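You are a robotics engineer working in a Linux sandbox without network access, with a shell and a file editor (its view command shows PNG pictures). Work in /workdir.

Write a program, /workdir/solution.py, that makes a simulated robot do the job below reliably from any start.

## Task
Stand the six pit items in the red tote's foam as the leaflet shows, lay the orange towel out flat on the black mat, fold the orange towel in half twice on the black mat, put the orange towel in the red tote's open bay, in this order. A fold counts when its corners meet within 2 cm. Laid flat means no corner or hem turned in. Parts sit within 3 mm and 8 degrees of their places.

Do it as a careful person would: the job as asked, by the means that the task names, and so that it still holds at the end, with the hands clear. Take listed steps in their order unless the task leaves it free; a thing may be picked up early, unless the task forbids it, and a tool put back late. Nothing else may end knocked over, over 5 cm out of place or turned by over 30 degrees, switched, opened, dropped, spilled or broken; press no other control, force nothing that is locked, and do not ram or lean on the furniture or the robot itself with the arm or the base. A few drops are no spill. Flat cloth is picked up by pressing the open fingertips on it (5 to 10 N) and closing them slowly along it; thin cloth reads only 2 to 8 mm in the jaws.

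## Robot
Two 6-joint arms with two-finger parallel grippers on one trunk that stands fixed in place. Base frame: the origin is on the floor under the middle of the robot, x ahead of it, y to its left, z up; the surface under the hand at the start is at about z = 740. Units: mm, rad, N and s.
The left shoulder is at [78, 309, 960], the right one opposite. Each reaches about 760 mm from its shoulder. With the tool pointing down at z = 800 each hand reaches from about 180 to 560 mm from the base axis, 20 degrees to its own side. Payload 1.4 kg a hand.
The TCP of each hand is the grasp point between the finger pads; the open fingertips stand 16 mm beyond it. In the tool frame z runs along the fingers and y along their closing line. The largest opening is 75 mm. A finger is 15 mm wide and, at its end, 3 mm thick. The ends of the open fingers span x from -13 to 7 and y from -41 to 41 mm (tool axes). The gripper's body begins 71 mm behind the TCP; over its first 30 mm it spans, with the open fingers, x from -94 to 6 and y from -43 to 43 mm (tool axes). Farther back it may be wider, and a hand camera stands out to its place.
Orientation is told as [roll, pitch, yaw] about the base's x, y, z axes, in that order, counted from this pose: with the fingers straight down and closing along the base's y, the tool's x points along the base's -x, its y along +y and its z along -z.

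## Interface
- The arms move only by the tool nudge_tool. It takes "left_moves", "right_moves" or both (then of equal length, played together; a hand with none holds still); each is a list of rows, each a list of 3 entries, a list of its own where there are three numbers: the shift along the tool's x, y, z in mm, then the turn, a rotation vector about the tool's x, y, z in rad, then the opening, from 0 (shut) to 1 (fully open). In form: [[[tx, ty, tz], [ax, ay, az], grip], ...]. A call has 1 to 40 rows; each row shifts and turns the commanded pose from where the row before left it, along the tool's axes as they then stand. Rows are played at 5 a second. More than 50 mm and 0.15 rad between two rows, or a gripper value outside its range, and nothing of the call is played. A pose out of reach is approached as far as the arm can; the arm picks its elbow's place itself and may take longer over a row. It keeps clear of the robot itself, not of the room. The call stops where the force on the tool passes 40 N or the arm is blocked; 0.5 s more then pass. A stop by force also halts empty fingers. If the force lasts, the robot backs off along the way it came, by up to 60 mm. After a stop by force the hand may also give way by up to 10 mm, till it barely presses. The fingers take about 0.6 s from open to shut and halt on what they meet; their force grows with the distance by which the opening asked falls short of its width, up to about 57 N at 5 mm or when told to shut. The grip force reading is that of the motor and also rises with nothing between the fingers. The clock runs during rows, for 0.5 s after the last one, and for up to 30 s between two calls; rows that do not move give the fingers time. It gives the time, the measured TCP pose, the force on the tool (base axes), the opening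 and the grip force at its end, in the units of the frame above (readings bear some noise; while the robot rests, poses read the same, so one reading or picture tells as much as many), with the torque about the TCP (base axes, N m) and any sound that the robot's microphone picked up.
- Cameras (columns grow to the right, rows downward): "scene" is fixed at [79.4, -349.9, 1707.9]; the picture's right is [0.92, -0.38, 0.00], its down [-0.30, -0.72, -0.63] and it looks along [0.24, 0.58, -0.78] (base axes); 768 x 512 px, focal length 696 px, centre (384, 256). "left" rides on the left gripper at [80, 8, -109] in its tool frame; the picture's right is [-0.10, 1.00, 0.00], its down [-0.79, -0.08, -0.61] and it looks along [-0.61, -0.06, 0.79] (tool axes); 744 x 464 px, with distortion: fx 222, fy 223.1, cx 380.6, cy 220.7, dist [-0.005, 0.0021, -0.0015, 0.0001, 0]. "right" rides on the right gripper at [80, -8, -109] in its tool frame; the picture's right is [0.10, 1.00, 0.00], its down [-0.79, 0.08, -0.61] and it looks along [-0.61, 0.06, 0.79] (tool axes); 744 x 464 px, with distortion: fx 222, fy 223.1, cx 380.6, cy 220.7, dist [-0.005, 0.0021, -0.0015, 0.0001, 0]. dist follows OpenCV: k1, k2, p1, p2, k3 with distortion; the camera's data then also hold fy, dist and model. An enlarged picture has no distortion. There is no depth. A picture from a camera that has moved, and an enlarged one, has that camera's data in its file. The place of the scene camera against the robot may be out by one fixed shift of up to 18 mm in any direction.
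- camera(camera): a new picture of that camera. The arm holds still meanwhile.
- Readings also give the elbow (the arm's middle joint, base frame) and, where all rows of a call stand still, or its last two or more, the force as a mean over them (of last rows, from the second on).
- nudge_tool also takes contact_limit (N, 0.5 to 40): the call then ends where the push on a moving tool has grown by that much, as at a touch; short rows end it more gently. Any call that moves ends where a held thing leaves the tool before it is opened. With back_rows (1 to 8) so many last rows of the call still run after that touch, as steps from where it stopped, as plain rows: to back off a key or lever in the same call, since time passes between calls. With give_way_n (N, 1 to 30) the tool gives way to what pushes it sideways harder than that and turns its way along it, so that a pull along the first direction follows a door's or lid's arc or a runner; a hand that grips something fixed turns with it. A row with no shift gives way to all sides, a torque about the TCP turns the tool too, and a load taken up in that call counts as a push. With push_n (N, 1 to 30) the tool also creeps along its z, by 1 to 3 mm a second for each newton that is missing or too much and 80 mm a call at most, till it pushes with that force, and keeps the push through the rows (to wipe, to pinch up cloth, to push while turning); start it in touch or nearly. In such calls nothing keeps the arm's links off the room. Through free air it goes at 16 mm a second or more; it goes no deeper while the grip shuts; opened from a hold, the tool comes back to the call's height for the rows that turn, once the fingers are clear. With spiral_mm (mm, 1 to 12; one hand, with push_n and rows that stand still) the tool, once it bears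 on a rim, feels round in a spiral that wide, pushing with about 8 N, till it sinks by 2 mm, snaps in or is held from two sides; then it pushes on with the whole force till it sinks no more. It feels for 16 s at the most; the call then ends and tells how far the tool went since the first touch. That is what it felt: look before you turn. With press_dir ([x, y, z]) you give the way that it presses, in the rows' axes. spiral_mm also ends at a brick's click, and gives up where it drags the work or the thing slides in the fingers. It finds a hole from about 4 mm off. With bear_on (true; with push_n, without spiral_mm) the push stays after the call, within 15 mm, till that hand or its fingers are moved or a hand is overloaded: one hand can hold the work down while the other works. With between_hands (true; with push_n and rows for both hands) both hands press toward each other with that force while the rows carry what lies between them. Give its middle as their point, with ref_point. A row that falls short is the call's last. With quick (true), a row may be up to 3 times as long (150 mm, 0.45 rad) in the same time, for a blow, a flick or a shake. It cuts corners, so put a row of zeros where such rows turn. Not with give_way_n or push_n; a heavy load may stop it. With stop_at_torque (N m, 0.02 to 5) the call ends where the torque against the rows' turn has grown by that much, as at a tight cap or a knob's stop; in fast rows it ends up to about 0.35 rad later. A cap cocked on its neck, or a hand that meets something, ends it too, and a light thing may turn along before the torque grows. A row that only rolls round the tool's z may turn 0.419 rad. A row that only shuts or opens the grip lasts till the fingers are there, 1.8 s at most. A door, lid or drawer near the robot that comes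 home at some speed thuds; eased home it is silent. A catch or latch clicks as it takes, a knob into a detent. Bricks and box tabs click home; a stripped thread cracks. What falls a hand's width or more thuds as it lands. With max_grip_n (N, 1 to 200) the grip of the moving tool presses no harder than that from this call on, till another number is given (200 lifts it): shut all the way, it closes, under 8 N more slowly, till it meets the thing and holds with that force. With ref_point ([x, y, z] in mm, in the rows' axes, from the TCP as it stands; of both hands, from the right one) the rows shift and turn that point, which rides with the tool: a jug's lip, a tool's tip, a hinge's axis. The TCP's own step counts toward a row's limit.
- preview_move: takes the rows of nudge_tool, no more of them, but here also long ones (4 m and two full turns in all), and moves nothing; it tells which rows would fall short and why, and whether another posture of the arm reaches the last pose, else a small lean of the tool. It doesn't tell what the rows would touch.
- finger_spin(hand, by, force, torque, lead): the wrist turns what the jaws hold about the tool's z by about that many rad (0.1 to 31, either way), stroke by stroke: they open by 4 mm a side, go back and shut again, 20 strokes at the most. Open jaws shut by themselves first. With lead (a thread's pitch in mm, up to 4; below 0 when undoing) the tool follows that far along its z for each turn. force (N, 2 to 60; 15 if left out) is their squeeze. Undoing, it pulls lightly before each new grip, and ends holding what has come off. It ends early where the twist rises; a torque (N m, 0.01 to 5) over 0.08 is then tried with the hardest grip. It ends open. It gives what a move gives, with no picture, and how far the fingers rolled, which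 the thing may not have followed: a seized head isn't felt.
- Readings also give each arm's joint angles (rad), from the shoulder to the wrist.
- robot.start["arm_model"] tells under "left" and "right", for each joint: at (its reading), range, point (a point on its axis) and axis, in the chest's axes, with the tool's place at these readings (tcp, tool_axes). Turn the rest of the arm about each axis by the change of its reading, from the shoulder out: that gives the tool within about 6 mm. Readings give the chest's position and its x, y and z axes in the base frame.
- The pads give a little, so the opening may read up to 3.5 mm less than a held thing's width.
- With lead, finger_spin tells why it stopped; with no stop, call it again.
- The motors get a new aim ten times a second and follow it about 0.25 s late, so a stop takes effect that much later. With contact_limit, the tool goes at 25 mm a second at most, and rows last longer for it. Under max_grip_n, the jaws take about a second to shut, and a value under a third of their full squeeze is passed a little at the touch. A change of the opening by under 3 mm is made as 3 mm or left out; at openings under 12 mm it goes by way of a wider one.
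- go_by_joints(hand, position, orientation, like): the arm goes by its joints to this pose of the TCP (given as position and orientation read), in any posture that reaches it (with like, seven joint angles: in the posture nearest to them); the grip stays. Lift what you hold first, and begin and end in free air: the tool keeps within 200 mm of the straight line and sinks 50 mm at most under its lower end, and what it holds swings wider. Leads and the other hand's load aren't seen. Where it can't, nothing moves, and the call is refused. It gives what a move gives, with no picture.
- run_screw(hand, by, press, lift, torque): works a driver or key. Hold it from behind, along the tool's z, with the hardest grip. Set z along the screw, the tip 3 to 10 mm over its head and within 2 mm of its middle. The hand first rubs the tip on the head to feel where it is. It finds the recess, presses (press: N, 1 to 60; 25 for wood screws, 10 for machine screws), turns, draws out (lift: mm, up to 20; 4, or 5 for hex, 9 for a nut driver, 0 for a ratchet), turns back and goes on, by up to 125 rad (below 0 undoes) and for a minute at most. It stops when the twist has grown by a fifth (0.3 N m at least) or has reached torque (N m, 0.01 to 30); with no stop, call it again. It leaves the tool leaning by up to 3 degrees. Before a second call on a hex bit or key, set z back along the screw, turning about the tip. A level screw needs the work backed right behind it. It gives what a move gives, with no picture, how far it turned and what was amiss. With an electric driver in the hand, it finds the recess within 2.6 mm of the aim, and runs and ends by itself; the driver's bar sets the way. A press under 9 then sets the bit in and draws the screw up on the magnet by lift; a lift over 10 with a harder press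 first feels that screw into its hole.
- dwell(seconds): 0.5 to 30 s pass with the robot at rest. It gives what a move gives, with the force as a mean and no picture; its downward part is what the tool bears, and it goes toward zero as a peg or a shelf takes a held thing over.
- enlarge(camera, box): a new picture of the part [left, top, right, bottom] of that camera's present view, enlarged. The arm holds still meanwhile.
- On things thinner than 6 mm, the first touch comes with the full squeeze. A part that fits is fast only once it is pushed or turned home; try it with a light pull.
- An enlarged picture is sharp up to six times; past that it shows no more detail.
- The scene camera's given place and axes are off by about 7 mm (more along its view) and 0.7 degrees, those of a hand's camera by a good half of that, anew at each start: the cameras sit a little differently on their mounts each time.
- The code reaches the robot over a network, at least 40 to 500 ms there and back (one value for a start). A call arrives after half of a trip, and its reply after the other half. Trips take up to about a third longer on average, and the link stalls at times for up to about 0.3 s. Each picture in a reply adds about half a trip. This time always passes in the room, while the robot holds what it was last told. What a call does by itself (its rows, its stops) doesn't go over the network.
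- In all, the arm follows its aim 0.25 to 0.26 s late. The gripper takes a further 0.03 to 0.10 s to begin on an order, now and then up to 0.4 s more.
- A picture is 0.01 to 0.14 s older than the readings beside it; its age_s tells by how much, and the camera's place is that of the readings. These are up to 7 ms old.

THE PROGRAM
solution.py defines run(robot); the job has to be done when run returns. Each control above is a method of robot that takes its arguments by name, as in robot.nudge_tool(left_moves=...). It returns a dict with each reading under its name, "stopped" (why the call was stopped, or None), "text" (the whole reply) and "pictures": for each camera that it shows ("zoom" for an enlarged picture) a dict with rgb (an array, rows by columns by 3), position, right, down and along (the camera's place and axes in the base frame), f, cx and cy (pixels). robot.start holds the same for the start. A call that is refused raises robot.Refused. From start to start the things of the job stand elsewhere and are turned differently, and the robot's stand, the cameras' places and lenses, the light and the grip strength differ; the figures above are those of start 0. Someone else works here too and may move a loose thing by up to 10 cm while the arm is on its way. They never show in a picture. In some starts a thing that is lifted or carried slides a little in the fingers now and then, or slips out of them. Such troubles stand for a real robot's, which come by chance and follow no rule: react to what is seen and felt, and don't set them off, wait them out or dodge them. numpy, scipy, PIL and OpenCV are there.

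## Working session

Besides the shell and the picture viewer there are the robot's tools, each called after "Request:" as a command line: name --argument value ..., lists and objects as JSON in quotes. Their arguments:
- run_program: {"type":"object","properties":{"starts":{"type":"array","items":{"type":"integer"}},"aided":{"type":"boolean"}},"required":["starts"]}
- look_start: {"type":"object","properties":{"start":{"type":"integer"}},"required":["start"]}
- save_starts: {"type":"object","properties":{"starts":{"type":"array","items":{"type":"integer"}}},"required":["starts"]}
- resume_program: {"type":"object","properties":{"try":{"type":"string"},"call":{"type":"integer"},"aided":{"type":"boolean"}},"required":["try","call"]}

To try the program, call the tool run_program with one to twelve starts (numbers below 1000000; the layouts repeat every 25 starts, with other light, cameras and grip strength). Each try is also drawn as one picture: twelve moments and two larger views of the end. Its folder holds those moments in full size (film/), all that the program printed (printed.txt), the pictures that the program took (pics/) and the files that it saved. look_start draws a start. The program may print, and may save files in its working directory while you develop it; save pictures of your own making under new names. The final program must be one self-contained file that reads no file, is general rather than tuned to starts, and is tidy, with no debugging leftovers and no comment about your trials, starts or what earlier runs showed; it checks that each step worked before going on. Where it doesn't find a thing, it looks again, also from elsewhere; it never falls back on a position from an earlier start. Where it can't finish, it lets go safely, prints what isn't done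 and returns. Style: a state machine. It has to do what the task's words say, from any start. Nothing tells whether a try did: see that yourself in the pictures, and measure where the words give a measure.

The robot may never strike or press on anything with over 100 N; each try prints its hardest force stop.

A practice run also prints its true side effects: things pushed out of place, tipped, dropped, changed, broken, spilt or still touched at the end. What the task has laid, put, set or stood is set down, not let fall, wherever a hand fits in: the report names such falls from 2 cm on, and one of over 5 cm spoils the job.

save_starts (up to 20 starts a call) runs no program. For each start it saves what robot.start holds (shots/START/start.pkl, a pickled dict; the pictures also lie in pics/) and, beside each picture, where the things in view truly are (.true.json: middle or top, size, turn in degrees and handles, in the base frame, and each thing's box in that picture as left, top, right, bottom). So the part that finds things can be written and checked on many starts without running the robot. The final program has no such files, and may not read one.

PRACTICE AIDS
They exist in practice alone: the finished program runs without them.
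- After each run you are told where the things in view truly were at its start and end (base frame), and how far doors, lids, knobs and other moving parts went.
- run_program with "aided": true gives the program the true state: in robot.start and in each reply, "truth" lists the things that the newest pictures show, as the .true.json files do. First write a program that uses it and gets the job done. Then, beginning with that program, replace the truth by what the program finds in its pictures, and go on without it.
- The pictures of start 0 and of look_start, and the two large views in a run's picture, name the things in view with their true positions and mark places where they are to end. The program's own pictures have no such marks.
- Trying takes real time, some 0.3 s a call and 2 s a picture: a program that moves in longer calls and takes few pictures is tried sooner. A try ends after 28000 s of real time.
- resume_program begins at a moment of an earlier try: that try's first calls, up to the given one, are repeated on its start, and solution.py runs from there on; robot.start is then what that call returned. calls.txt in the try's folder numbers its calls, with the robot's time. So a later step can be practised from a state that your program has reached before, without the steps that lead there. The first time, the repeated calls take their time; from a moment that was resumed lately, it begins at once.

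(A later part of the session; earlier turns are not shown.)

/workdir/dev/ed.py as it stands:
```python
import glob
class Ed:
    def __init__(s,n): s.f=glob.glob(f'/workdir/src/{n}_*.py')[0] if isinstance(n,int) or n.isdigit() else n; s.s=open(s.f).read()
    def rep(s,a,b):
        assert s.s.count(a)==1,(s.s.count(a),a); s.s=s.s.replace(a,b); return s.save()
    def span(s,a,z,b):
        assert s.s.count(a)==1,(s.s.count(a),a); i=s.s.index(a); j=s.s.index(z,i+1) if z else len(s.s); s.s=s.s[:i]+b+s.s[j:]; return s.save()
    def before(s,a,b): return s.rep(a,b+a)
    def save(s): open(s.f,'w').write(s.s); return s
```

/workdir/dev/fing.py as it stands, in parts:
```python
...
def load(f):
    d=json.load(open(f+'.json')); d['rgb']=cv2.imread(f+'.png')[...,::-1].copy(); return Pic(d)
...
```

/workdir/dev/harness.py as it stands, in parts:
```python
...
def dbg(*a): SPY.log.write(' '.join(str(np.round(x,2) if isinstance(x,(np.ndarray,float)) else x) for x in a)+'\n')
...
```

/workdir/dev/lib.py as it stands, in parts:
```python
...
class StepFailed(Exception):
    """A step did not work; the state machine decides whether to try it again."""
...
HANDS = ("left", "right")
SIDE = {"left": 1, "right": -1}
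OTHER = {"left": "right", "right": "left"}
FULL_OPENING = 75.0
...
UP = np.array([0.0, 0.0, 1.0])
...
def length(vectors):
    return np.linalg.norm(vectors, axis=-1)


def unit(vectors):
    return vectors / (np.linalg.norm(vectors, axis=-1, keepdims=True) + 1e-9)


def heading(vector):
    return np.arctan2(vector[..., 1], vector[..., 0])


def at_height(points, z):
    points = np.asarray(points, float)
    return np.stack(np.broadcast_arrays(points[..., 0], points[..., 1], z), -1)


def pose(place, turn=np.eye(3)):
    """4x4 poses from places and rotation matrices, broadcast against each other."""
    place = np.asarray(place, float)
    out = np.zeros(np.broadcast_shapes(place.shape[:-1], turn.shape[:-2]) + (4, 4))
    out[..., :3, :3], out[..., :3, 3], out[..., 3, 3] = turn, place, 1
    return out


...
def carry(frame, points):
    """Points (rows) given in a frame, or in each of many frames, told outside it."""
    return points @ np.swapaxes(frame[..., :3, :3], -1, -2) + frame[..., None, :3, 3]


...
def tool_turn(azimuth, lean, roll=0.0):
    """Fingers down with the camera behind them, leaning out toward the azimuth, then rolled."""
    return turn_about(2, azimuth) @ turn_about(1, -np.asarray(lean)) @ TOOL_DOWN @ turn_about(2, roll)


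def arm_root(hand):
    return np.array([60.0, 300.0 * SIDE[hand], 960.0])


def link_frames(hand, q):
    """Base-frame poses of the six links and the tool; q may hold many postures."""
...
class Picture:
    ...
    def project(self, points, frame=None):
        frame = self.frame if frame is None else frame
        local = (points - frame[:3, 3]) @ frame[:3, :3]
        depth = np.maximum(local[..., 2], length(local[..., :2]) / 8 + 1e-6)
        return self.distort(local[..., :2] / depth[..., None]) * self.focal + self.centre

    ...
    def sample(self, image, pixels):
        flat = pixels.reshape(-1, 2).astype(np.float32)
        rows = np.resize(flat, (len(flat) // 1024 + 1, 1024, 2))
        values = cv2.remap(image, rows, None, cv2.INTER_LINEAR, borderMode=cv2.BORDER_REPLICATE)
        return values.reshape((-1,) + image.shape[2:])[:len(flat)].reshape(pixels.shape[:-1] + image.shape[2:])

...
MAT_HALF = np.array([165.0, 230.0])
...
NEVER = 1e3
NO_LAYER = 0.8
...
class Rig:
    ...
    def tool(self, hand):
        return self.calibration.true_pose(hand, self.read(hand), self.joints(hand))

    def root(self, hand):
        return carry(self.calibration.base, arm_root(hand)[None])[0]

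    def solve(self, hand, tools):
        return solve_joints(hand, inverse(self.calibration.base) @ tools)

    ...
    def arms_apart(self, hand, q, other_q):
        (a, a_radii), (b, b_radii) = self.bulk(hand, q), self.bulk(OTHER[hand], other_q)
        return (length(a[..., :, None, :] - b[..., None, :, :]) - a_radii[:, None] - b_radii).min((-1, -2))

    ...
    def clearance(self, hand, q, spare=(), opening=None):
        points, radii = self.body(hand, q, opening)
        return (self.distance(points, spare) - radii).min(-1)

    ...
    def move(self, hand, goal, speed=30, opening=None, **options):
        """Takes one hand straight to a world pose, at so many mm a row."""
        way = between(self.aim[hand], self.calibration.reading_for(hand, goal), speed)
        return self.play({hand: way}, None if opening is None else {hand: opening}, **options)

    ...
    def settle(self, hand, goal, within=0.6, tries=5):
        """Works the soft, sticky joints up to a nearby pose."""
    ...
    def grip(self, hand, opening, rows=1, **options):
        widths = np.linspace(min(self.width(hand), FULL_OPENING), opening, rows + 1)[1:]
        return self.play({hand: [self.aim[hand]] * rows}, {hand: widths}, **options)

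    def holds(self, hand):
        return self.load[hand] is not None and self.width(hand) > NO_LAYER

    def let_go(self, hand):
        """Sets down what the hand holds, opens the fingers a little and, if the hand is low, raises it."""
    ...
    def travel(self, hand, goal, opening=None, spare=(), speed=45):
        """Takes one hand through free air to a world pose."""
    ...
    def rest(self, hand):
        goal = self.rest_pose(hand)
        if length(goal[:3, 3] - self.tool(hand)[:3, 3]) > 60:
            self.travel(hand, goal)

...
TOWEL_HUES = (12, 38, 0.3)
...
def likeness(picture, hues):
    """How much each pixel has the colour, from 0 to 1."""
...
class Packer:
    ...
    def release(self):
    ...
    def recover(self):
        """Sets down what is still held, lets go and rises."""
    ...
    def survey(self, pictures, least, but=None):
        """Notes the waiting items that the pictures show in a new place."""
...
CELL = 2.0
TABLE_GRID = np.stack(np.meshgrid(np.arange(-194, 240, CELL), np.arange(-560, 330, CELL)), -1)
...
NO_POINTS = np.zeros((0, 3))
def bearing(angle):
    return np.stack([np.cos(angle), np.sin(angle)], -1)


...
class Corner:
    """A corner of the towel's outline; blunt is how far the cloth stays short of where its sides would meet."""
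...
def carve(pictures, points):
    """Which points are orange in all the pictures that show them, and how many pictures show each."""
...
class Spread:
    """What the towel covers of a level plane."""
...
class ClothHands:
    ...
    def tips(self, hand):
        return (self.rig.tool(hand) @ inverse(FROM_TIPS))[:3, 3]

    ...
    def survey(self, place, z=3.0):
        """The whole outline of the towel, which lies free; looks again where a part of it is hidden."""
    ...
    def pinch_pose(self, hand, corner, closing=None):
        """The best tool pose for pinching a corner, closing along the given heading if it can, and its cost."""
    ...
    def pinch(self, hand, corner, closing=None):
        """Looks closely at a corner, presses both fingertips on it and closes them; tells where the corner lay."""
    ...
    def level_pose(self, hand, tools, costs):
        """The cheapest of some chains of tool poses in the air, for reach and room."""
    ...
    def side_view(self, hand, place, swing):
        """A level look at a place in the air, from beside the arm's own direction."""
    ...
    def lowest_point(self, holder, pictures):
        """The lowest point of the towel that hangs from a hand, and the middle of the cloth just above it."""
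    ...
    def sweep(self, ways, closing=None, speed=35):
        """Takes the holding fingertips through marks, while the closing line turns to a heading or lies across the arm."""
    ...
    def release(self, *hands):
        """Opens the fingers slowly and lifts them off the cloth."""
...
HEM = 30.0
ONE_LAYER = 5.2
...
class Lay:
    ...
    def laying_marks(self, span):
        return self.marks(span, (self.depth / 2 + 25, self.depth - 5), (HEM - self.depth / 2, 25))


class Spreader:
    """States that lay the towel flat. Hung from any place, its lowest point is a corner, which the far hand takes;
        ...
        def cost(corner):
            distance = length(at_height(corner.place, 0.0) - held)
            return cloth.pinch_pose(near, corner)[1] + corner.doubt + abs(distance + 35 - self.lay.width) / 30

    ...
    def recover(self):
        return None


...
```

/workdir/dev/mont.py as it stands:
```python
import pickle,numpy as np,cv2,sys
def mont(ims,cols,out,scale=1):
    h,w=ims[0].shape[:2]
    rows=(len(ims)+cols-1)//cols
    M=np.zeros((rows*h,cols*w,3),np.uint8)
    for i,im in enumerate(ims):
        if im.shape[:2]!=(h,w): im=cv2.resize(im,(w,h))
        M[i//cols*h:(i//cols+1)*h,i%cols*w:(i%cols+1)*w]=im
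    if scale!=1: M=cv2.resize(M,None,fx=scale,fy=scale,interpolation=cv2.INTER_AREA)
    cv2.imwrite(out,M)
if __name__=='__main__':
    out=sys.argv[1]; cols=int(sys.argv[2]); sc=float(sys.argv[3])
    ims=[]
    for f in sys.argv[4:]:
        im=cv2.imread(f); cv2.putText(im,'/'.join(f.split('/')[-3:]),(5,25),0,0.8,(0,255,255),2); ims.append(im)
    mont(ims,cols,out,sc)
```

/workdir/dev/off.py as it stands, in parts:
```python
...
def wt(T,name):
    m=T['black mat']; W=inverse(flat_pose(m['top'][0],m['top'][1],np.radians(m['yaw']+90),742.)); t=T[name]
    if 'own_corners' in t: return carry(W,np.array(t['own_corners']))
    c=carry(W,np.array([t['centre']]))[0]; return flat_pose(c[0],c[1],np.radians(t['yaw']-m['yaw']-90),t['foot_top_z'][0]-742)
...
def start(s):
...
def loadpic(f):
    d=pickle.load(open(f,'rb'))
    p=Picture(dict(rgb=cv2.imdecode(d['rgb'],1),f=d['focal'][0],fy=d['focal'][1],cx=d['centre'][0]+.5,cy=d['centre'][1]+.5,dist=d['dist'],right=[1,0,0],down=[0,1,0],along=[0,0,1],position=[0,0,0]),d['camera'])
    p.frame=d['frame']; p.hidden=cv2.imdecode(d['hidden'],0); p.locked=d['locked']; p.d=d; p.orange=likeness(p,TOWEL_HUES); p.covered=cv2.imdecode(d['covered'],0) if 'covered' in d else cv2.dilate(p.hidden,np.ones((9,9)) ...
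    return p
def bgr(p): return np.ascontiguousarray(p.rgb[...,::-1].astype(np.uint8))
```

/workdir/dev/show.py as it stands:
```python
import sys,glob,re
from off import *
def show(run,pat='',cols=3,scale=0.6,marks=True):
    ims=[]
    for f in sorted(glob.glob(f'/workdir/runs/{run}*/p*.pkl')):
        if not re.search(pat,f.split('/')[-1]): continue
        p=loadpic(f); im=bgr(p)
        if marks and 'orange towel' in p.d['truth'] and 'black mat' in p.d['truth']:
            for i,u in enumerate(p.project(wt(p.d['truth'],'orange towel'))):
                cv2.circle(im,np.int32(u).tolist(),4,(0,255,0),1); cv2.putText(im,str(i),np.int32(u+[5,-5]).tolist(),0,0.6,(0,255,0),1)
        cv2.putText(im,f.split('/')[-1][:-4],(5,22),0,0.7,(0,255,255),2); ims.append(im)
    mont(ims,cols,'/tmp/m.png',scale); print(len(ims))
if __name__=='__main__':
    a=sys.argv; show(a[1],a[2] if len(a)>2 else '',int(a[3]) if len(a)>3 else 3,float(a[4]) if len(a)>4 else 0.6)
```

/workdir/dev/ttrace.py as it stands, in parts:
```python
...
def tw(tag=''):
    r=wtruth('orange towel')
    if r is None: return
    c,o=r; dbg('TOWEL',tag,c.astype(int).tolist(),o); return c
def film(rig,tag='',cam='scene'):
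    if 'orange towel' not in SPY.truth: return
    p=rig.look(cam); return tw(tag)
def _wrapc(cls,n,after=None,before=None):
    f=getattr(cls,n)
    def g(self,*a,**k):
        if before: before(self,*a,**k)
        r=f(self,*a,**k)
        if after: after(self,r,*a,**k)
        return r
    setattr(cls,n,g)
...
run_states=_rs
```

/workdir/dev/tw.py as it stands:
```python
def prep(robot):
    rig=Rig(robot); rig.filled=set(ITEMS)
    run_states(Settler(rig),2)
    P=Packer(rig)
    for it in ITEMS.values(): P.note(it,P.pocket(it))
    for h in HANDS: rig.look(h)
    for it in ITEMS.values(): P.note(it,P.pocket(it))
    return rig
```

View /tmp/m.png

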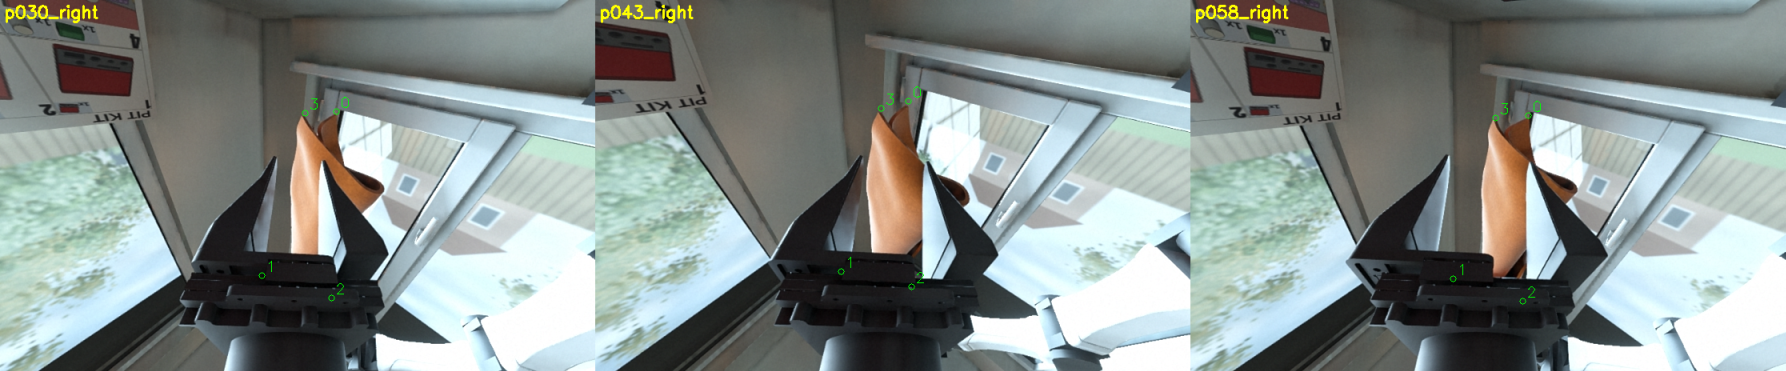

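```bash
cd /workdir/dev; cat > e_.py <<'E'
from ed import Ed
e=Ed(45)
e.rep('CELL = 2.0\n','').rep('np.arange(-194, 240, CELL), np.arange(-560, 330, CELL)','np.arange(-194.0, 240), np.arange(-560.0, 330)')
e.span('        self.pictures = list(pictures)','    def corner_near','''        orange, views = carve(pictures, at_height(TABLE_GRID, z))
        cloth = cv2.morphologyEx(np.uint8(orange), cv2.MORPH_CLOSE, np.ones((5, 5)))
        contours = cv2.findContours(cloth, cv2.RETR_EXTERNAL, cv2.CHAIN_APPROX_NONE)[0]
        contour = max(contours, key=cv2.contourArea, default=np.zeros((1, 1, 2), np.int32))
        self.area = cv2.contourArea(contour)
        if self.area < 2000:
            raise StepFailed("the towel is not in sight")
        cells = gaussian_filter1d(np.float64(contour[:, 0]), 1.5, axis=0, mode="wrap")
        way = np.cumsum(length(cells - np.roll(cells, 1, 0)))
        cells = np.column_stack([np.interp(np.arange(way[0], way[-1]), way, axis) for axis in cells.T])
        unseen = np.pad(np.uint8(views == 0)[1:-1, 1:-1], 1, constant_values=1)
        self.open_ended = cv2.dilate(unseen, np.ones((7, 7)))[tuple(np.int32(cells.round()).T[::-1])] > 0
        self.rim = cells + TABLE_GRID[0, 0]
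        self.corners = self.find_corners()

    def find_corners(self):
        def along(mm):
            return np.roll(self.rim, -mm, 0)

        sides = np.stack([heading(along(26) - along(8)), heading(along(-26) - along(-8))], 1)
        angles = (sides[:, 0] - sides[:, 1]) % (2 * np.pi)
        sharpness = -((heading(along(16) - self.rim) - heading(along(-16) - self.rim)) % (2 * np.pi))
        unsure = maximum_filter1d(np.uint8(self.open_ended), 41, mode="wrap")
        peaks = (sharpness == maximum_filter1d(sharpness, 33, mode="wrap")) & (angles < 2.3) & (unsure == 0)
        corners = []
        for i in np.nonzero(peaks)[0]:
            angle, inward = max(angles[i], 0.8), sides[i, 1] + angles[i] / 2
            normals = bearing(inward + (np.pi - angle) / 2 * np.array([-1, 1]))
            place = np.linalg.solve(normals, np.sum(normals * [along(10)[i], along(-10)[i]], 1))
            corners.append(Corner(place, inward, angle, length(self.rim - place).min()))
        return corners

''')
E
python3 e_.py; python3 build.py; cat > t_sp.py <<'E'
from off import *
import sys
ims=[]
for f in sys.argv[1:]:
    ps=[loadpic(glob.glob(f'/workdir/runs/{f.split("/")[0]}*/p{int(n):03d}*.pkl')[0]) for n in f.split('/')[1:]]; p=ps[-1]; t=time.time(); s=Spread(ps)
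    tr=wt(p.d['truth'],'orange towel') if p.d['truth'] else np.zeros((0,3))
    print(f,round(s.area/112000,2),s.open_ended.sum(),*[f'({c.place[0]:.0f},{c.place[1]:.0f} a{np.degrees(c.angle):.0f} b{c.blunt:.1f})' for c in s.corners],tr.astype(int).tolist(),round(time.time()-t,2))
    im=np.uint8(p.sample(p.rgb,p.project(at_height(TABLE_GRID,3.)))[...,::-1]).copy(); o=TABLE_GRID[0,0]
    for r,u in zip(s.rim[::3],s.open_ended[::3]): im[tuple(np.int32((r-o).round())[::-1])]=(0,0,255) if u else (255,255,0)
    for c in s.corners: cv2.circle(im,np.int32(c.place-o).tolist(),5,(255,0,255),1)
    for c in tr: cv2.circle(im,np.int32(c[:2]-o).tolist(),3,(0,255,0),1)
    ims.append(im[260:])
mont(ims,4,'/tmp/m.png',0.9)
E
python3 t_sp.py 025/10 022/9 022/28 022/46
```

```text
025/10 0.26 0 (27,-17 a95 b3.6) (-40,86 a112 b1.4) (-44,131 a113 b1.8) (-70,147 a46 b9.2) (17,196 a126 b3.3) (61,229 a106 b3.0) (115,216 a124 b1.6) (147,107 a131 b1.0) [[-62, 150, 3], [42, 38, 3], [-39, 90, 27], [116, 207, 4]] 0.11
022/9 0.24 0 (-10,-19 a94 b3.4) (-95,148 a130 b0.2) (-87,182 a132 b2.2) (-36,204 a112 b3.4) (24,227 a96 b5.2) (89,218 a83 b5.6) [[-93, 137, 3], [7, 31, 3], [-74, 83, 23], [82, 200, 8]] 0.07
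022/28 0.42 0 (-103,265 a79 b4.8) (-46,250 a119 b0.4) (2,193 a125 b0.2) (-60,-108 a91 b2.4) [[-33, 99, 10], [-63, -105, 12], [-55, 128, 3], [-40, 247, 1]] 0.07
022/46 0.31 0 (-111,-95 a104 b4.1) (-140,-42 a94 b2.1) (-93,270 a99 b5.2) (-29,265 a103 b2.8) (41,205 a85 b3.9) (-55,-82 a114 b1.5) [[-140, -41, 26], [-95, 255, 11], [36, 199, 4], [-40, -34, 3]] 0.08
```

View /tmp/m.png

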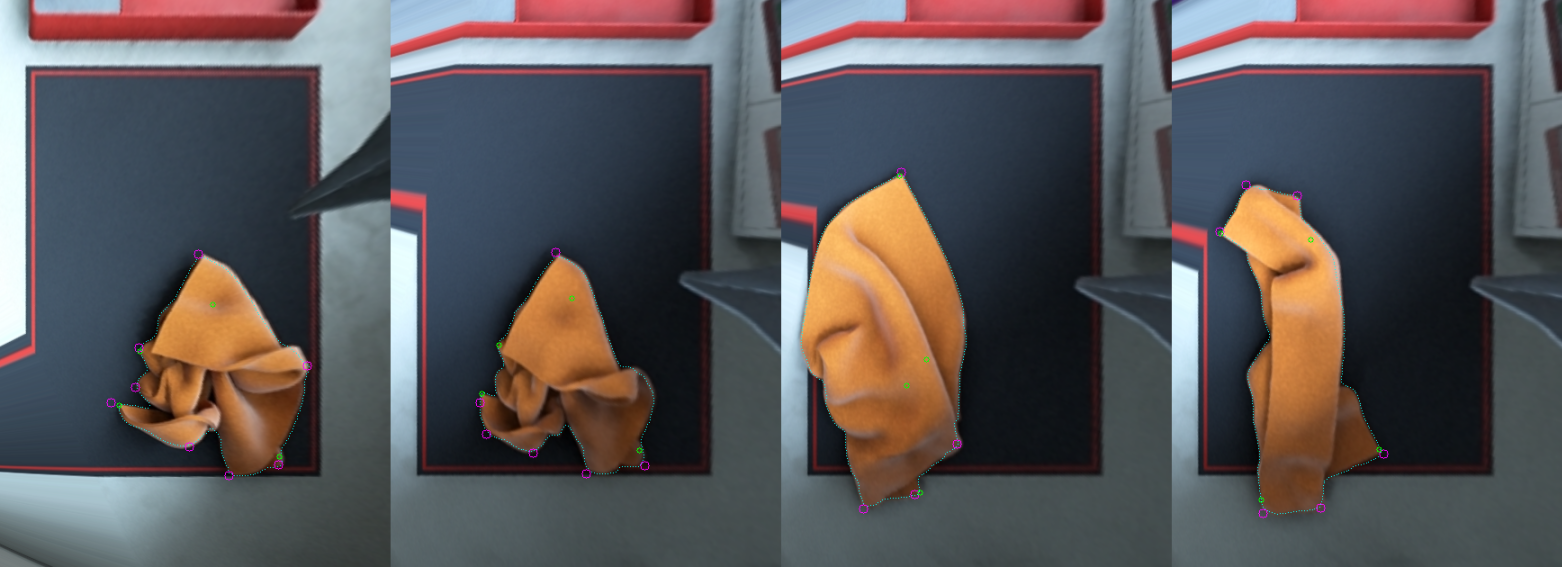

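```bash
cd /workdir/dev; cat > e_.py <<'E'
from ed import Ed
e=Ed(45)
e.span('    def lowest_point(self','    def check_hold','''    def lowest_point(self, holder, pictures):
        """The lowest point of the towel that hangs from a hand."""
        top = self.tips(holder)
        steps = np.arange(-120, 121, 4.0)
        points = np.stack(np.meshgrid(top[0] + steps, top[1] + steps, np.arange(60, 360, 3.0)), -1).reshape(-1, 3)
        if len(pictures) == 1:
            points = points[abs((points - top)[:, :2] @ unit((top - pictures[0].eye)[:2])) < 4]
        for picture in pictures:
            points = points[carve([picture], points)[0] & (length(points - picture.eye) > 110)]
            if len(points) < 150:
                raise StepFailed("the towel is not seen hanging from the hand")
        lowest = points[np.argsort(points[:, 2])[:15]]
        return lowest[length(lowest[:, None] - lowest).sum(1).argmin()]

    def catch(self, hand, place, bite):
        """Closes the fingers so far above the lowest point of the hanging towel, which is about at this place."""
        rig = self.rig
        tip = self.lowest_point(OTHER[hand], [self.side_view(hand, place, swing) for swing in (-0.6, 0.6)])
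        turn, lean = (grid.ravel() for grid in np.meshgrid(np.linspace(-0.9, 0.9, 13), np.linspace(1.0, 1.6, 7)))
        tools = pose(tip + bite * UP, tool_turn(heading(tip - rig.root(hand)) + turn, lean))
        before, at = self.level_pose(hand, tools[:, None] @ pose([[0, 0, -85], [0, 0, 14]]), abs(turn) - 2 * lean)
        rig.travel(hand, before, opening=66, spare=("towel",))
        rig.settle(hand, at, within=4, tries=2)
        rig.grip(hand, 0, max_grip_n=200)

''')
e.rep('max(self.blunt - 4, 0) / 3','max(self.blunt - 3, 0) / 2')
e=Ed(50)
e.rep('tip, _ = cloth.lowest','tip = cloth.lowest')
e.span('        opening = 36','        raise StepFailed(f"the {self.far} hand does not get','''        for bite in (16, 24):
            cloth.catch(self.far, self.spot, bite)
            width = rig.width(self.far)
            if NO_LAYER < width < ONE_LAYER:
                rig.load[self.far] = NO_POINTS
                return self.stretch
            rig.grip(self.far, FULL_OPENING)
            rig.move(self.far, rig.tool(self.far) @ pose([0, 0, -110]))
            if width > NO_LAYER:
                break
''')
e.span('        spread = cloth.survey(np.zeros(2))','        return self.catch_corner','''        spread = cloth.survey(np.zeros(2))
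        cloth.pinch(self.near, spread.best_corner(
            lambda corner: cloth.pinch_pose(self.near, corner)[1] + corner.doubt - self.free_end * corner.place[1] / 70))
''')
e.rep('cloth.pinch(near, min(spread.corners, key=cost))','cloth.pinch(near, spread.best_corner(cost))')
e.rep('''        self.done = False
''','''        self.free_end = 1
        self.done = False
''')
e.span('    def recover(self):',None,'''    def recover(self):
        """Lays down what the hands hold, drawing it along the mat so that its free end spreads out."""
        rig, cloth = self.rig, self.cloth
        holders = [hand for hand in HANDS if rig.holds(hand)]
        for hand in set(HANDS) - set(holders):
            rig.let_go(hand)
        high = [hand for hand in holders if cloth.tips(hand)[2] > 200]
        if len(holders) == 1 and high:
            hand, self.free_end = high[0], -SIDE[high[0]]
            rig.rest(OTHER[hand])
            cloth.sweep({hand: [(-60, SIDE[hand] * y, z) for y, z in ((-170, 440), (-50, 370), (60, 280), (150, 160))]})
        elif high:
            cloth.sweep(self.lay.laying_marks(min(cloth.span(), self.lay.width - 2 * HEM)))
        if holders:
            cloth.sweep({hand: [at_height(np.clip(cloth.tips(hand)[:2], 40 - MAT_HALF, MAT_HALF - 40), 45.0)]
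                         for hand in holders})
            cloth.release(*holders)
        return self.take_up
''')
Ed(45).span('    def corner_near(self','\n\nclass ClothHands','''    def best_corner(self, cost, limit=NEVER):
        corner = min(self.corners, key=cost, default=None)
        if corner is None or cost(corner) >= limit:
            raise StepFailed("the towel shows no corner where one is needed")
        return corner

    def corner_near(self, place, within):
        return self.best_corner(lambda corner: length(corner.place - place), within)
''')
E
python3 e_.py; cat >> ttrace.py <<'E'
_wrapc(ClothHands,'catch',lambda s,r,h,*a:(dbg('  CATCH',s.rig.width(h),s.rig.readings[h+'_grip_force']),film(s.rig,'caught',h)))
_wrapc(ClothHands,'lowest_point',lambda s,r,*a:(dbg('  LOWEST',r),tw()))
E
cat > e9.py <<'E'
@harness
def run(robot):
    rig=prep(robot); S=Spreader(rig); run_states(S,2); film(rig,'end')
E
python3 build.py tw.py ttrace.py e9.py
```

```text
(no output)
```

Request:
resume_program --try "014_start2" --call 234 --aided true

```text
start 2: the program ran to its end; ended at 555 s after 39 calls; force stops 0; side effects: none; picture: runs/026_start2/film.png
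truly, at the start (base frame, mm): yellow oil bottle middle [331.0, 49.0, 781.0], turned -98.0 degrees; blue cleaner bottle middle [533.0, 77.0, 778.0], turned 140.0 degrees; clear wheel tube middle [435.0, 94.0, 766.0], turned -50.0 degrees; green battery tin middle [536.0, 157.0, 759.0], turned -40.0 degrees; purple step gauge middle [372.0, 60.0, 756.0], turned -88.0 degrees; pink grease pot middle [284.0, -58.0, 759.0], turned 54.0 degrees; orange towel middle [460.0, 268.0, 768.0], its own corners [[373.0, 310.0, 745.0], [477.0, 198.0, 745.0], [396.0, 250.0, 769.0], [551.0, 367.0, 746.0]], 22% lying open; black mat top [435.0, 160.0, 742.0], turned -90.0 degrees; red tote's open bay top [471.0, -230.0, 744.0], turned -90.0 degrees; red tote middle [425.0, -230.0, 754.0], turned -90.0 degrees
truly, at the end (base frame, mm): yellow oil bottle middle [303.0, -137.0, 793.0], turned -127.0 degrees; blue cleaner bottle middle [303.0, -187.0, 790.0], turned 108.0 degrees; clear wheel tube middle [302.0, -241.0, 778.0], turned -66.0 degrees; green battery tin middle [303.0, -307.0, 771.0], turned 90.0 degrees; purple step gauge middle [345.0, -194.0, 768.0], turned -90.0 degrees; pink grease pot middle [344.0, -288.0, 771.0], turned 54.0 degrees; orange towel middle [402.0, 264.0, 761.0], its own corners [[457.0, 288.0, 745.0], [417.0, 65.0, 745.0], [398.0, 236.0, 752.0], [362.0, 405.0, 744.0]], 33% lying open; black mat top [435.0, 160.0, 742.0], turned -90.0 degrees; red tote's open bay top [469.0, -229.0, 744.0], turned -90.0 degrees; black motor box middle [340.0, -470.0, 758.0], turned 7.0 degrees; yellow wheel box middle [348.0, -545.0, 755.0], turned -4.0 degrees; red tote middle [423.0, -229.0, 754.0], turned -90.0 degrees; shipping label middle [508.0, -505.0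, 815.0], turned -90.0 degrees; white shell box middle [395.0, -630.0, 774.0], turned 0.0 degrees; label feeder middle [546.0, -505.0, 777.0], turned -90.0 degrees
Setback: the right hand does not get a single corner.
Setback: the left arm fell short (None).
real 291 s
```

```bash
cd /workdir/dev; ./T 026 | grep -v swept; python3 show.py 026 'p(0[3-9]|1)' 5 0.45
```

```text
== /workdir/runs/026_start2/log.txt
STATE begin call 0 real 0
STATE look_at_fingers call 3 real 10
STATE begin call 7 real 20
STATE take_up call 7 real 21
 SPREAD area 0.26 open 0 (27,-17 a95 b3) (-41,87 a104 b3) (-44,129 a115 b2) (-70,147 a46 b9) (16,197 a127 b3) (63,229 a106 b3) (115,217 a123 b0) (148,108 a128 b0)
TOWEL [[-62,150,3],[42,38,3],[-39,90,27],[116,207,4]] 0.22
 SPREAD area 0.33 open 103 (11,-39 a96 b2) (5,-26 a108 b0) (-29,10 a131 b2) (23,168 a122 b2) (58,223 a95 b2) (118,211 a88 b3) (136,-27 a101 b4)
TOWEL [[-62,150,3],[42,38,3],[-39,90,27],[116,207,4]] 0.22
 PINCH left [ 65 188] closing 60.0 lean -0.0 width 6.6 tips [ 57 185 22]
STATE catch_corner call 17 real 85
 LOWEST [ -1.2 -11.4 102 ]
TOWEL [[-16,76,368],[-35,-47,217],[11,-46,350],[5,34,567]] 0.13
 LOWEST [-42.58 -50.8 282 ]
TOWEL [[-30,67,427],[-40,-46,275],[6,-55,409],[-7,39,624]] 0.13
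 CATCH 5.3 8.7
TOWEL caught [[-31,65,427],[-44,-39,276],[8,-43,407],[-8,39,624]] 0.12
Setback: the right hand does not get a single corner.
STATE recover call 32 real 223
TOWEL before release [[22,128,3],[-18,-95,3],[-37,76,10],[-21,185,54]] 0.28
STATE take_up call 37 real 287
Setback: the left arm fell short (None).
TOWEL end [[22,128,3],[-18,-95,3],[-37,76,10],[-73,245,2]] 0.33
3
```

```bash
cd /workdir/dev; grep "^ *\[\(3[3-9]\)\]" ../runs/026*/log.txt | cut -c1-420; python3 show.py 026 'p0(12|2|3)' 4 0.55
```

```text
  [33] nudge_tool rx16 p[202.0, -380.8, 1000.2] F[-0.3, 0.7, -1.0] w75.0 g0.0  t=535.0 real=14.8  
  [34] nudge_tool lx21 p[374.7, 310.1, 926.8] F[-0.2, -0.8, 0.9] w6.2 g19.5  t=540.5 real=19.4  
  [35] nudge_tool lx5 p[382.6, 311.0, 813.4] F[0.4, -0.2, 1.7] w6.2 g19.6  t=542.5 real=6.1  
  [36] camera camera=scene t=None real=2.6  
  [37] nudge_tool lx8 p[374.5, 311.9, 903.9] F[-0.2, 0.0, -2.9] w50.2 g0.1  t=551.2 real=21.1  
  [38] nudge_tool lx11 p[215.3, 272.9, 905.3] F[2.7, -0.9, 0.0] w0.0 g40.7  t=553.8 real=2.0  ["left hand out of reach, approached as far as the arm can: row 6 (row 6: the arm would meet the robot's body; short by 13.0 mm and 0.087 rad)"]
  [39] camera camera=scene t=None real=1.3  
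7
```

View /tmp/m.png

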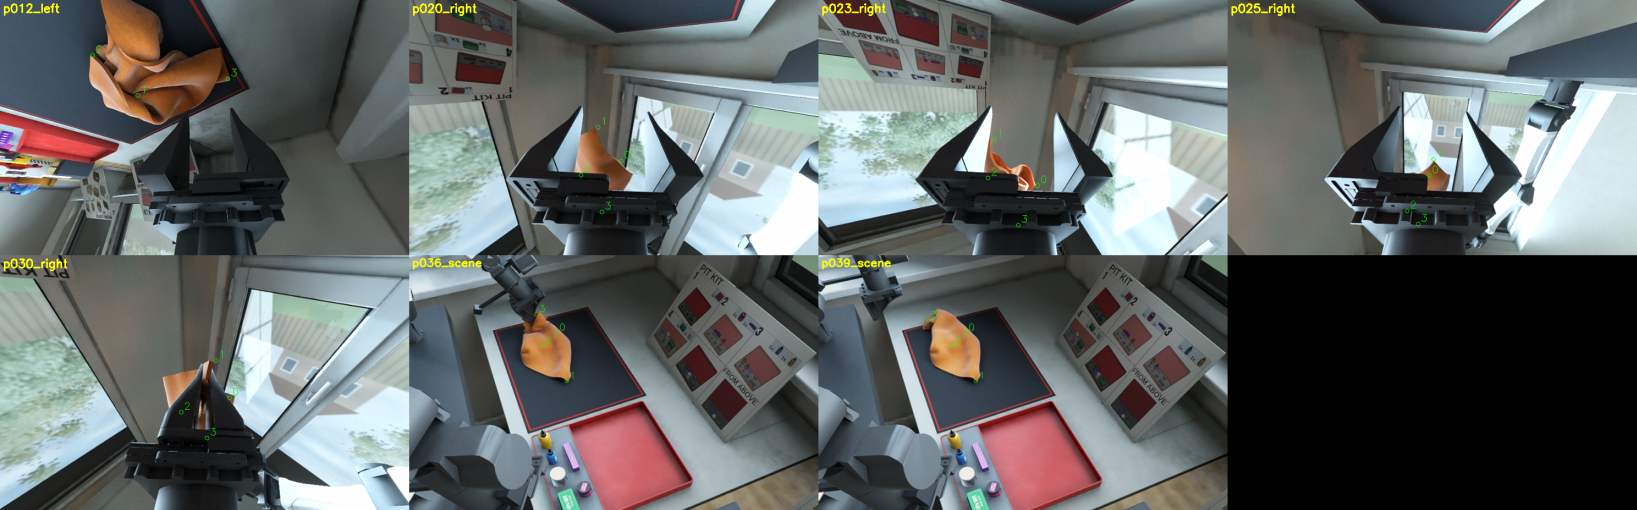

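```bash
cd /workdir/dev; cat > e_.py <<'E'
from ed import Ed
e=Ed(10)
e.rep('''    camera_to_shoulder = length((carry(tool, np.array([[88.0, 0, -120]]))[..., 0, :] - arm_root(hand))[..., :2])
    return q, np.minimum(margin, (camera_to_shoulder - 62) / 100)
''','''    return q, np.minimum(margin, shoulder_gap(hand, tool) / 100)


def shoulder_gap(hand, tool):
    """The room between the hand's camera and its own shoulder, for base-frame tool poses."""
    return length((carry(tool, np.array([[88.0, 0, -120]]))[..., 0, :] - arm_root(hand))[..., :2]) - 62
''')
e=Ed(30)
e.rep('''            return np.minimum(self.clearance(hand, q, spare), self.arms_apart(hand, q, other_q))
''','''            return np.min([self.clearance(hand, q, spare), self.arms_apart(hand, q, other_q),
                           shoulder_gap(hand, link_frames(hand, q)[6])], 0)
''')
e.rep('likeness(picture, TOWEL_HUES)','towel_pixels(picture)')
e=Ed(35)
e.rep('cv2.dilate(likeness(picture, TOWEL_HUES), np.ones((7, 7)))','cv2.dilate(picture.orange, np.ones((7, 7)))')
e.before('def towel_heap','''def towel_pixels(picture):
    """How much of each pixel the towel covers. Orange that is pale beside the towel's own is reflected light."""
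    rgb = cv2.GaussianBlur(picture.rgb, (0, 0), 0.8)
    chroma = rgb[..., 0] - rgb[..., 2]
    saturation = chroma / (rgb[..., 0] + 1)
    orange = likeness(picture, TOWEL_HUES) > 0.5
    orange &= saturation > 0.52 * np.sort(saturation * orange, None)[-1500]
    orange = cv2.dilate(cv2.erode(np.uint8(orange), np.ones((3, 3))), np.ones((7, 7)))
    return np.clip(orange * chroma / np.maximum(cv2.dilate(chroma * orange, np.ones((7, 7))), 12), 0, 1)


''')
e=Ed(50)
e.rep('ONE_LAYER = 5.2','ONE_LAYER = 6.3')
e.rep('''        holders = [hand for hand in HANDS if rig.holds(hand)]
''','''        holders = [hand for hand in HANDS if rig.holds(hand)]
''').rep('''            cloth.release(*holders)
''','''            cloth.release(*holders)
        rig.blocks.pop("towel", None)
''')
E
python3 e_.py; python3 build.py tw.py ttrace.py e9.py; cat > t_or.py <<'E'
from off import *
ims=[]
ps=[loadpic(glob.glob(f'/workdir/runs/{f.split("/")[0]}*/p{int(f.split("/")[1]):03d}*.pkl')[0]) for f in sys.argv[1:] if '/' in f]
for s in [a for a in sys.argv[1:] if '/' not in a]: ps.append(start(int(s[:-1]))[1]['slr'.index(s[-1])])
for p in ps:
    im=bgr(p); m=np.uint8(towel_pixels(p)>.5); cv2.drawContours(im,cv2.findContours(m,cv2.RETR_LIST,1)[0],-1,(255,255,0),1); ims.append(im)
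mont(ims,4,'/tmp/m.png',0.55)
E
sed -i 's/p.orange=likeness(p,TOWEL_HUES)/p.orange=towel_pixels(p)/' off.py; python3 t_or.py 026/20 026/23 026/25 025/28 020/24 020/49 022/46 019/50 9l 11l 24l 10s; python3 t_sp.py 020/24 019/50 022/28 >/tmp/o.txt; cat /tmp/o.txt;  python3 t_or.py 026/20 026/23 026/25 025/28 020/24 020/49 022/46 019/50 9l 11l 24l 10s
```

```text
020/24 0.83 273 (-159,-269 a75 b1.9) (-177,-219 a119 b0.4) (51,146 a89 b2.0) (72,-239 a107 b3.4) [[49, 145, 3], [77, -242, 1], [-179, -214, 2], [-222, 83, 0]] 0.11
019/50 0.7 287 (-103,-191 a67 b3.7) (-125,-133 a88 b4.6) (-116,-82 a128 b2.3) (-126,66 a130 b3.1) (77,185 a88 b2.0) [[76, 184, 3], [109, -213, 3], [-149, -136, 4], [-197, 143, 1]] 0.08
022/28 0.41 0 (-102,265 a80 b5.0) (-48,250 a120 b0.4) (3,195 a114 b1.9) (-61,-106 a91 b1.2) [[-33, 99, 10], [-63, -105, 12], [-55, 128, 3], [-40, 247, 1]] 0.08
```

View /tmp/m.png

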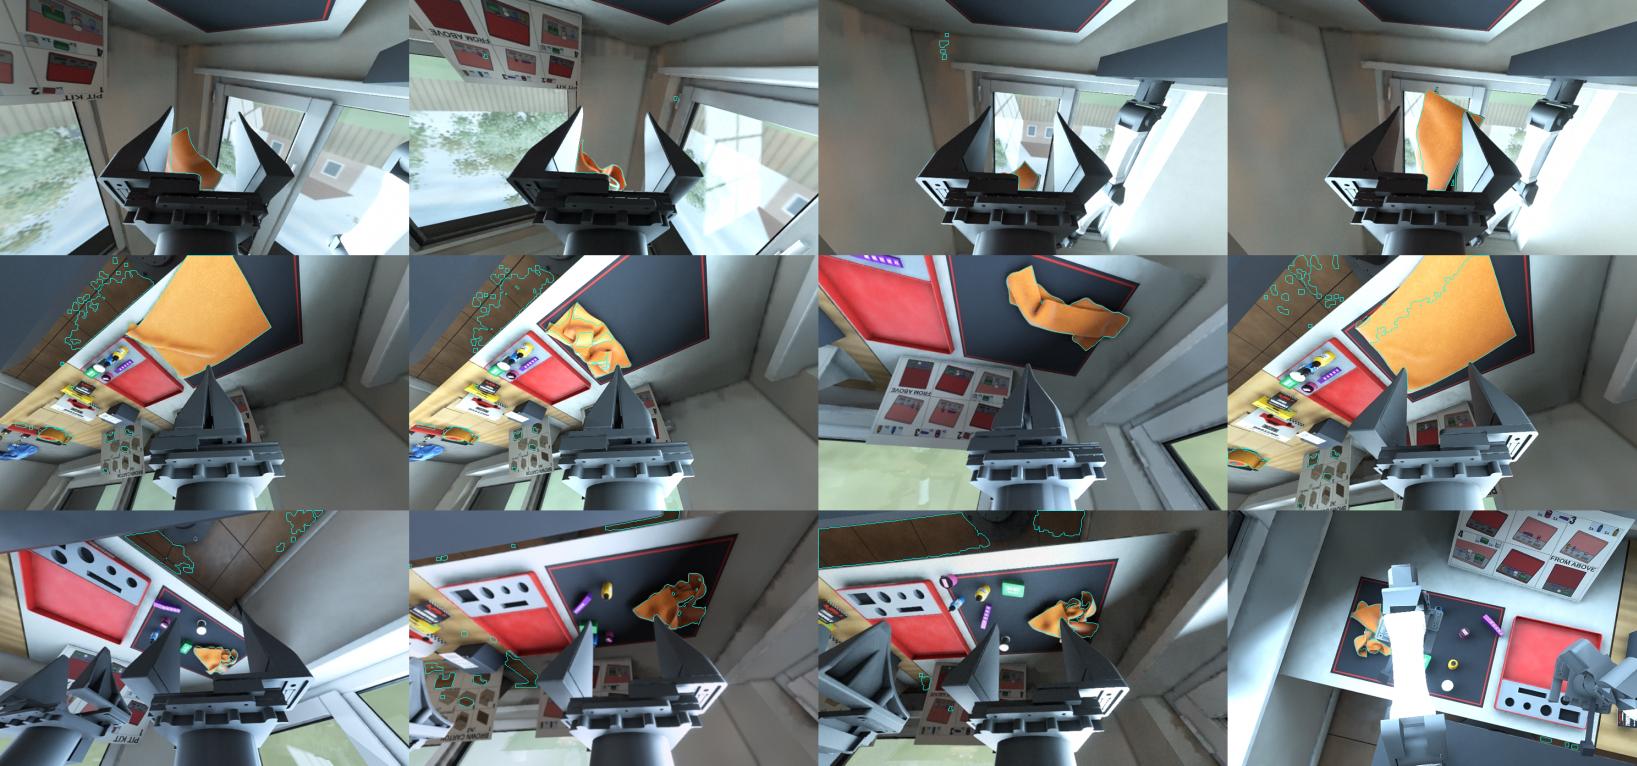

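```bash
cd /workdir/dev; cat > e_.py <<'E'
from ed import Ed
e=Ed(35)
e.span('def towel_pixels','def towel_heap','''def towel_pixels(picture):
    """How much of each pixel the towel covers. Bright light turns it yellow; pale orange is reflected light."""
    rgb = cv2.GaussianBlur(picture.rgb, (0, 0), 0.8)
    hue, saturation, value = cv2.split(cv2.cvtColor(rgb, cv2.COLOR_RGB2HSV))
    glare = np.clip((value - 200) / 45, 0, 1)
    orange = (hue > 12) & (hue < 38 + 18 * glare) & (saturation > 0.42 - 0.2 * glare) & (saturation * value > 10)
    _, labels, stats, _ = cv2.connectedComponentsWithStats(cv2.erode(np.uint8(orange), np.ones((4, 4))))
    core = np.uint8((labels > 0) & (stats[labels, cv2.CC_STAT_AREA] > 150))
    chroma = saturation * value * cv2.dilate(core, np.ones((8, 8)), anchor=(3, 3))
    return np.maximum(cv2.erode(core, np.ones((3, 3))), chroma / np.maximum(cv2.dilate(chroma, np.ones((7, 7))), 12))


''')
e.rep('TOWEL_HUES = (12, 38, 0.3)\n','')
E
python3 e_.py; python3 build.py tw.py ttrace.py e9.py; python3 t_sp.py 020/24 019/50 022/28;  python3 t_or.py 026/20 026/23 026/25 025/28 020/24 020/49 022/46 019/50 9l 11l 24l 10s
```

```text
020/24 0.83 273 (-158,-274 a63 b7.7) (-177,-219 a120 b0.2) (51,146 a89 b2.0) (72,-239 a107 b3.4) [[49, 145, 3], [77, -242, 1], [-179, -214, 2], [-222, 83, 0]] 0.09
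019/50 0.82 385 (-165,-183 a72 b9.4) (77,185 a88 b2.0) [[76, 184, 3], [109, -213, 3], [-149, -136, 4], [-197, 143, 1]] 0.06
022/28 0.41 0 (-103,269 a63 b8.6) (-48,250 a119 b0.4) (3,192 a114 b2.2) (-61,-106 a91 b1.2) [[-33, 99, 10], [-63, -105, 12], [-55, 128, 3], [-40, 247, 1]] 0.06
```

View /tmp/m.png

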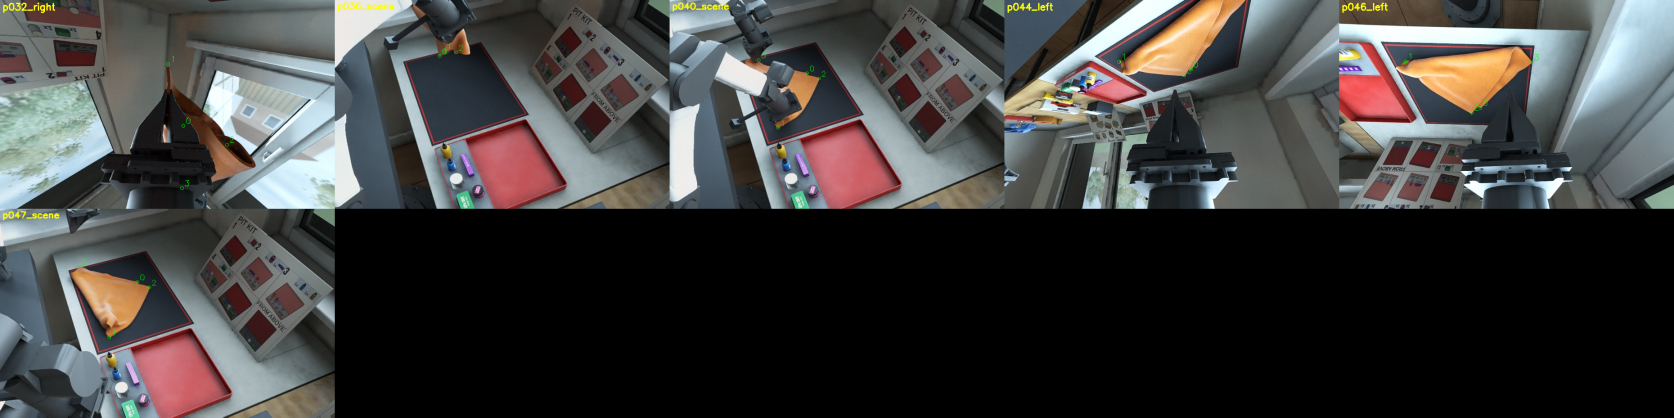

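Request:
resume_program --try "014_start2" --call 234 --aided true

```text
start 2: the program ran to its end; ended at 564 s after 47 calls; force stops 0; side effects: none; picture: runs/027_start2/film.png
truly, at the start (base frame, mm): yellow oil bottle middle [331.0, 49.0, 781.0], turned -98.0 degrees; blue cleaner bottle middle [533.0, 77.0, 778.0], turned 140.0 degrees; clear wheel tube middle [435.0, 94.0, 766.0], turned -50.0 degrees; green battery tin middle [536.0, 157.0, 759.0], turned -40.0 degrees; purple step gauge middle [372.0, 60.0, 756.0], turned -88.0 degrees; pink grease pot middle [284.0, -58.0, 759.0], turned 54.0 degrees; orange towel middle [460.0, 268.0, 768.0], its own corners [[373.0, 310.0, 745.0], [477.0, 198.0, 745.0], [396.0, 250.0, 769.0], [551.0, 367.0, 746.0]], 22% lying open; black mat top [435.0, 160.0, 742.0], turned -90.0 degrees; red tote's open bay top [471.0, -230.0, 744.0], turned -90.0 degrees; red tote middle [425.0, -230.0, 754.0], turned -90.0 degrees
truly, at the end (base frame, mm): yellow oil bottle middle [303.0, -137.0, 793.0], turned -127.0 degrees; blue cleaner bottle middle [303.0, -187.0, 790.0], turned 108.0 degrees; clear wheel tube middle [302.0, -241.0, 778.0], turned -66.0 degrees; green battery tin middle [303.0, -307.0, 771.0], turned 90.0 degrees; purple step gauge middle [345.0, -194.0, 768.0], turned -90.0 degrees; pink grease pot middle [344.0, -288.0, 771.0], turned 54.0 degrees; orange towel middle [370.0, 168.0, 752.0], its own corners [[497.0, 201.0, 749.0], [324.0, -20.0, 745.0], [528.0, 158.0, 745.0], [317.0, 387.0, 748.0]], 53% lying open; black mat top [435.0, 160.0, 742.0], turned -90.0 degrees; red tote's open bay top [469.0, -229.0, 744.0], turned -90.0 degrees; black motor box middle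 [340.0, -470.0, 758.0], turned 7.0 degrees; yellow wheel box middle [348.0, -545.0, 755.0], turned -4.0 degrees; red tote middle [423.0, -229.0, 754.0], turned -90.0 degrees; shipping label middle [508.0, -505.0, 815.0], turned -90.0 degrees; white shell box middle [395.0, -630.0, 774.0], turned 0.0 degrees; label feeder middle [546.0, -505.0, 777.0], turned -90.0 degrees
truly, parts that move: second window handle turns from 0 (shut) to 90 (open) degrees: 0 at the start, 0 to 0 on the way, 0 at the end
real 225 s
```

```bash
cd /workdir/dev; ./T 027 | grep -v swept; python3 show.py 027 'p(0[3-9]|1)' 5 0.45
```

```text
== /workdir/runs/027_start2/log.txt
STATE begin call 0 real 0
STATE look_at_fingers call 3 real 9
STATE begin call 7 real 19
STATE take_up call 7 real 19
 SPREAD area 0.25 open 0 (30,-16 a93 b3) (-38,88 a104 b1) (-42,130 a106 b3) (-67,150 a46 b8) (20,195 a122 b3) (60,225 a107 b2) (118,221 a86 b0) (139,94 a130 b2)
TOWEL [[-62,150,3],[42,38,3],[-39,90,27],[116,207,4]] 0.22
 SPREAD area 0.19 open 216 (59,227 a86 b3) (115,213 a110 b1) (123,27 a127 b2)
TOWEL [[-62,150,3],[42,38,3],[-39,90,27],[116,207,4]] 0.22
 PINCH left [100 185] closing 90.0 lean 6.0 width 4.2 tips [101 181 42]
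STATE catch_corner call 19 real 60
 LOWEST [ 9.48 -26.65 222 ]
TOWEL [[14,-33,307],[43,-39,190],[-43,38,332],[-23,1,566]] 0.14
 LOWEST [ 21.33 -63.58 147 ]
TOWEL [[4,-35,246],[31,-55,128],[-49,47,270],[-22,-2,503]] 0.14
 CATCH 3.3 23.1
TOWEL caught [[26,-4,248],[58,-31,128],[-55,48,272],[-22,-2,504]] 0.13
STATE stretch call 32 real 146
 SPAN 342.7
TOWEL stretched [[-45,34,135],[-55,-148,294],[4,-6,166],[-31,158,350]] 0.21
STATE lay_flat call 36 real 167
TOWEL before release [[62,41,7],[-114,-176,3],[93,-2,3],[-89,158,36]] 0.45
STATE check_flat call 41 real 210
 SPREAD area 0.49 open 110 (-112,-176 a107 b1) (96,0 a100 b4) (-48,-228 a82 b9)
TOWEL [[62,41,7],[-111,-180,3],[93,-2,3],[-118,227,6]] 0.53
 SPREAD area 0.50 open 0 (-76,-211 a64 b3) (-113,-176 a106 b1) (-116,233 a75 b7) (94,-4 a97 b3)
TOWEL [[62,41,7],[-111,-180,3],[93,-2,3],[-118,227,6]] 0.53
TOWEL end [[62,41,7],[-111,-180,3],[93,-2,3],[-118,227,6]] 0.53
6
```

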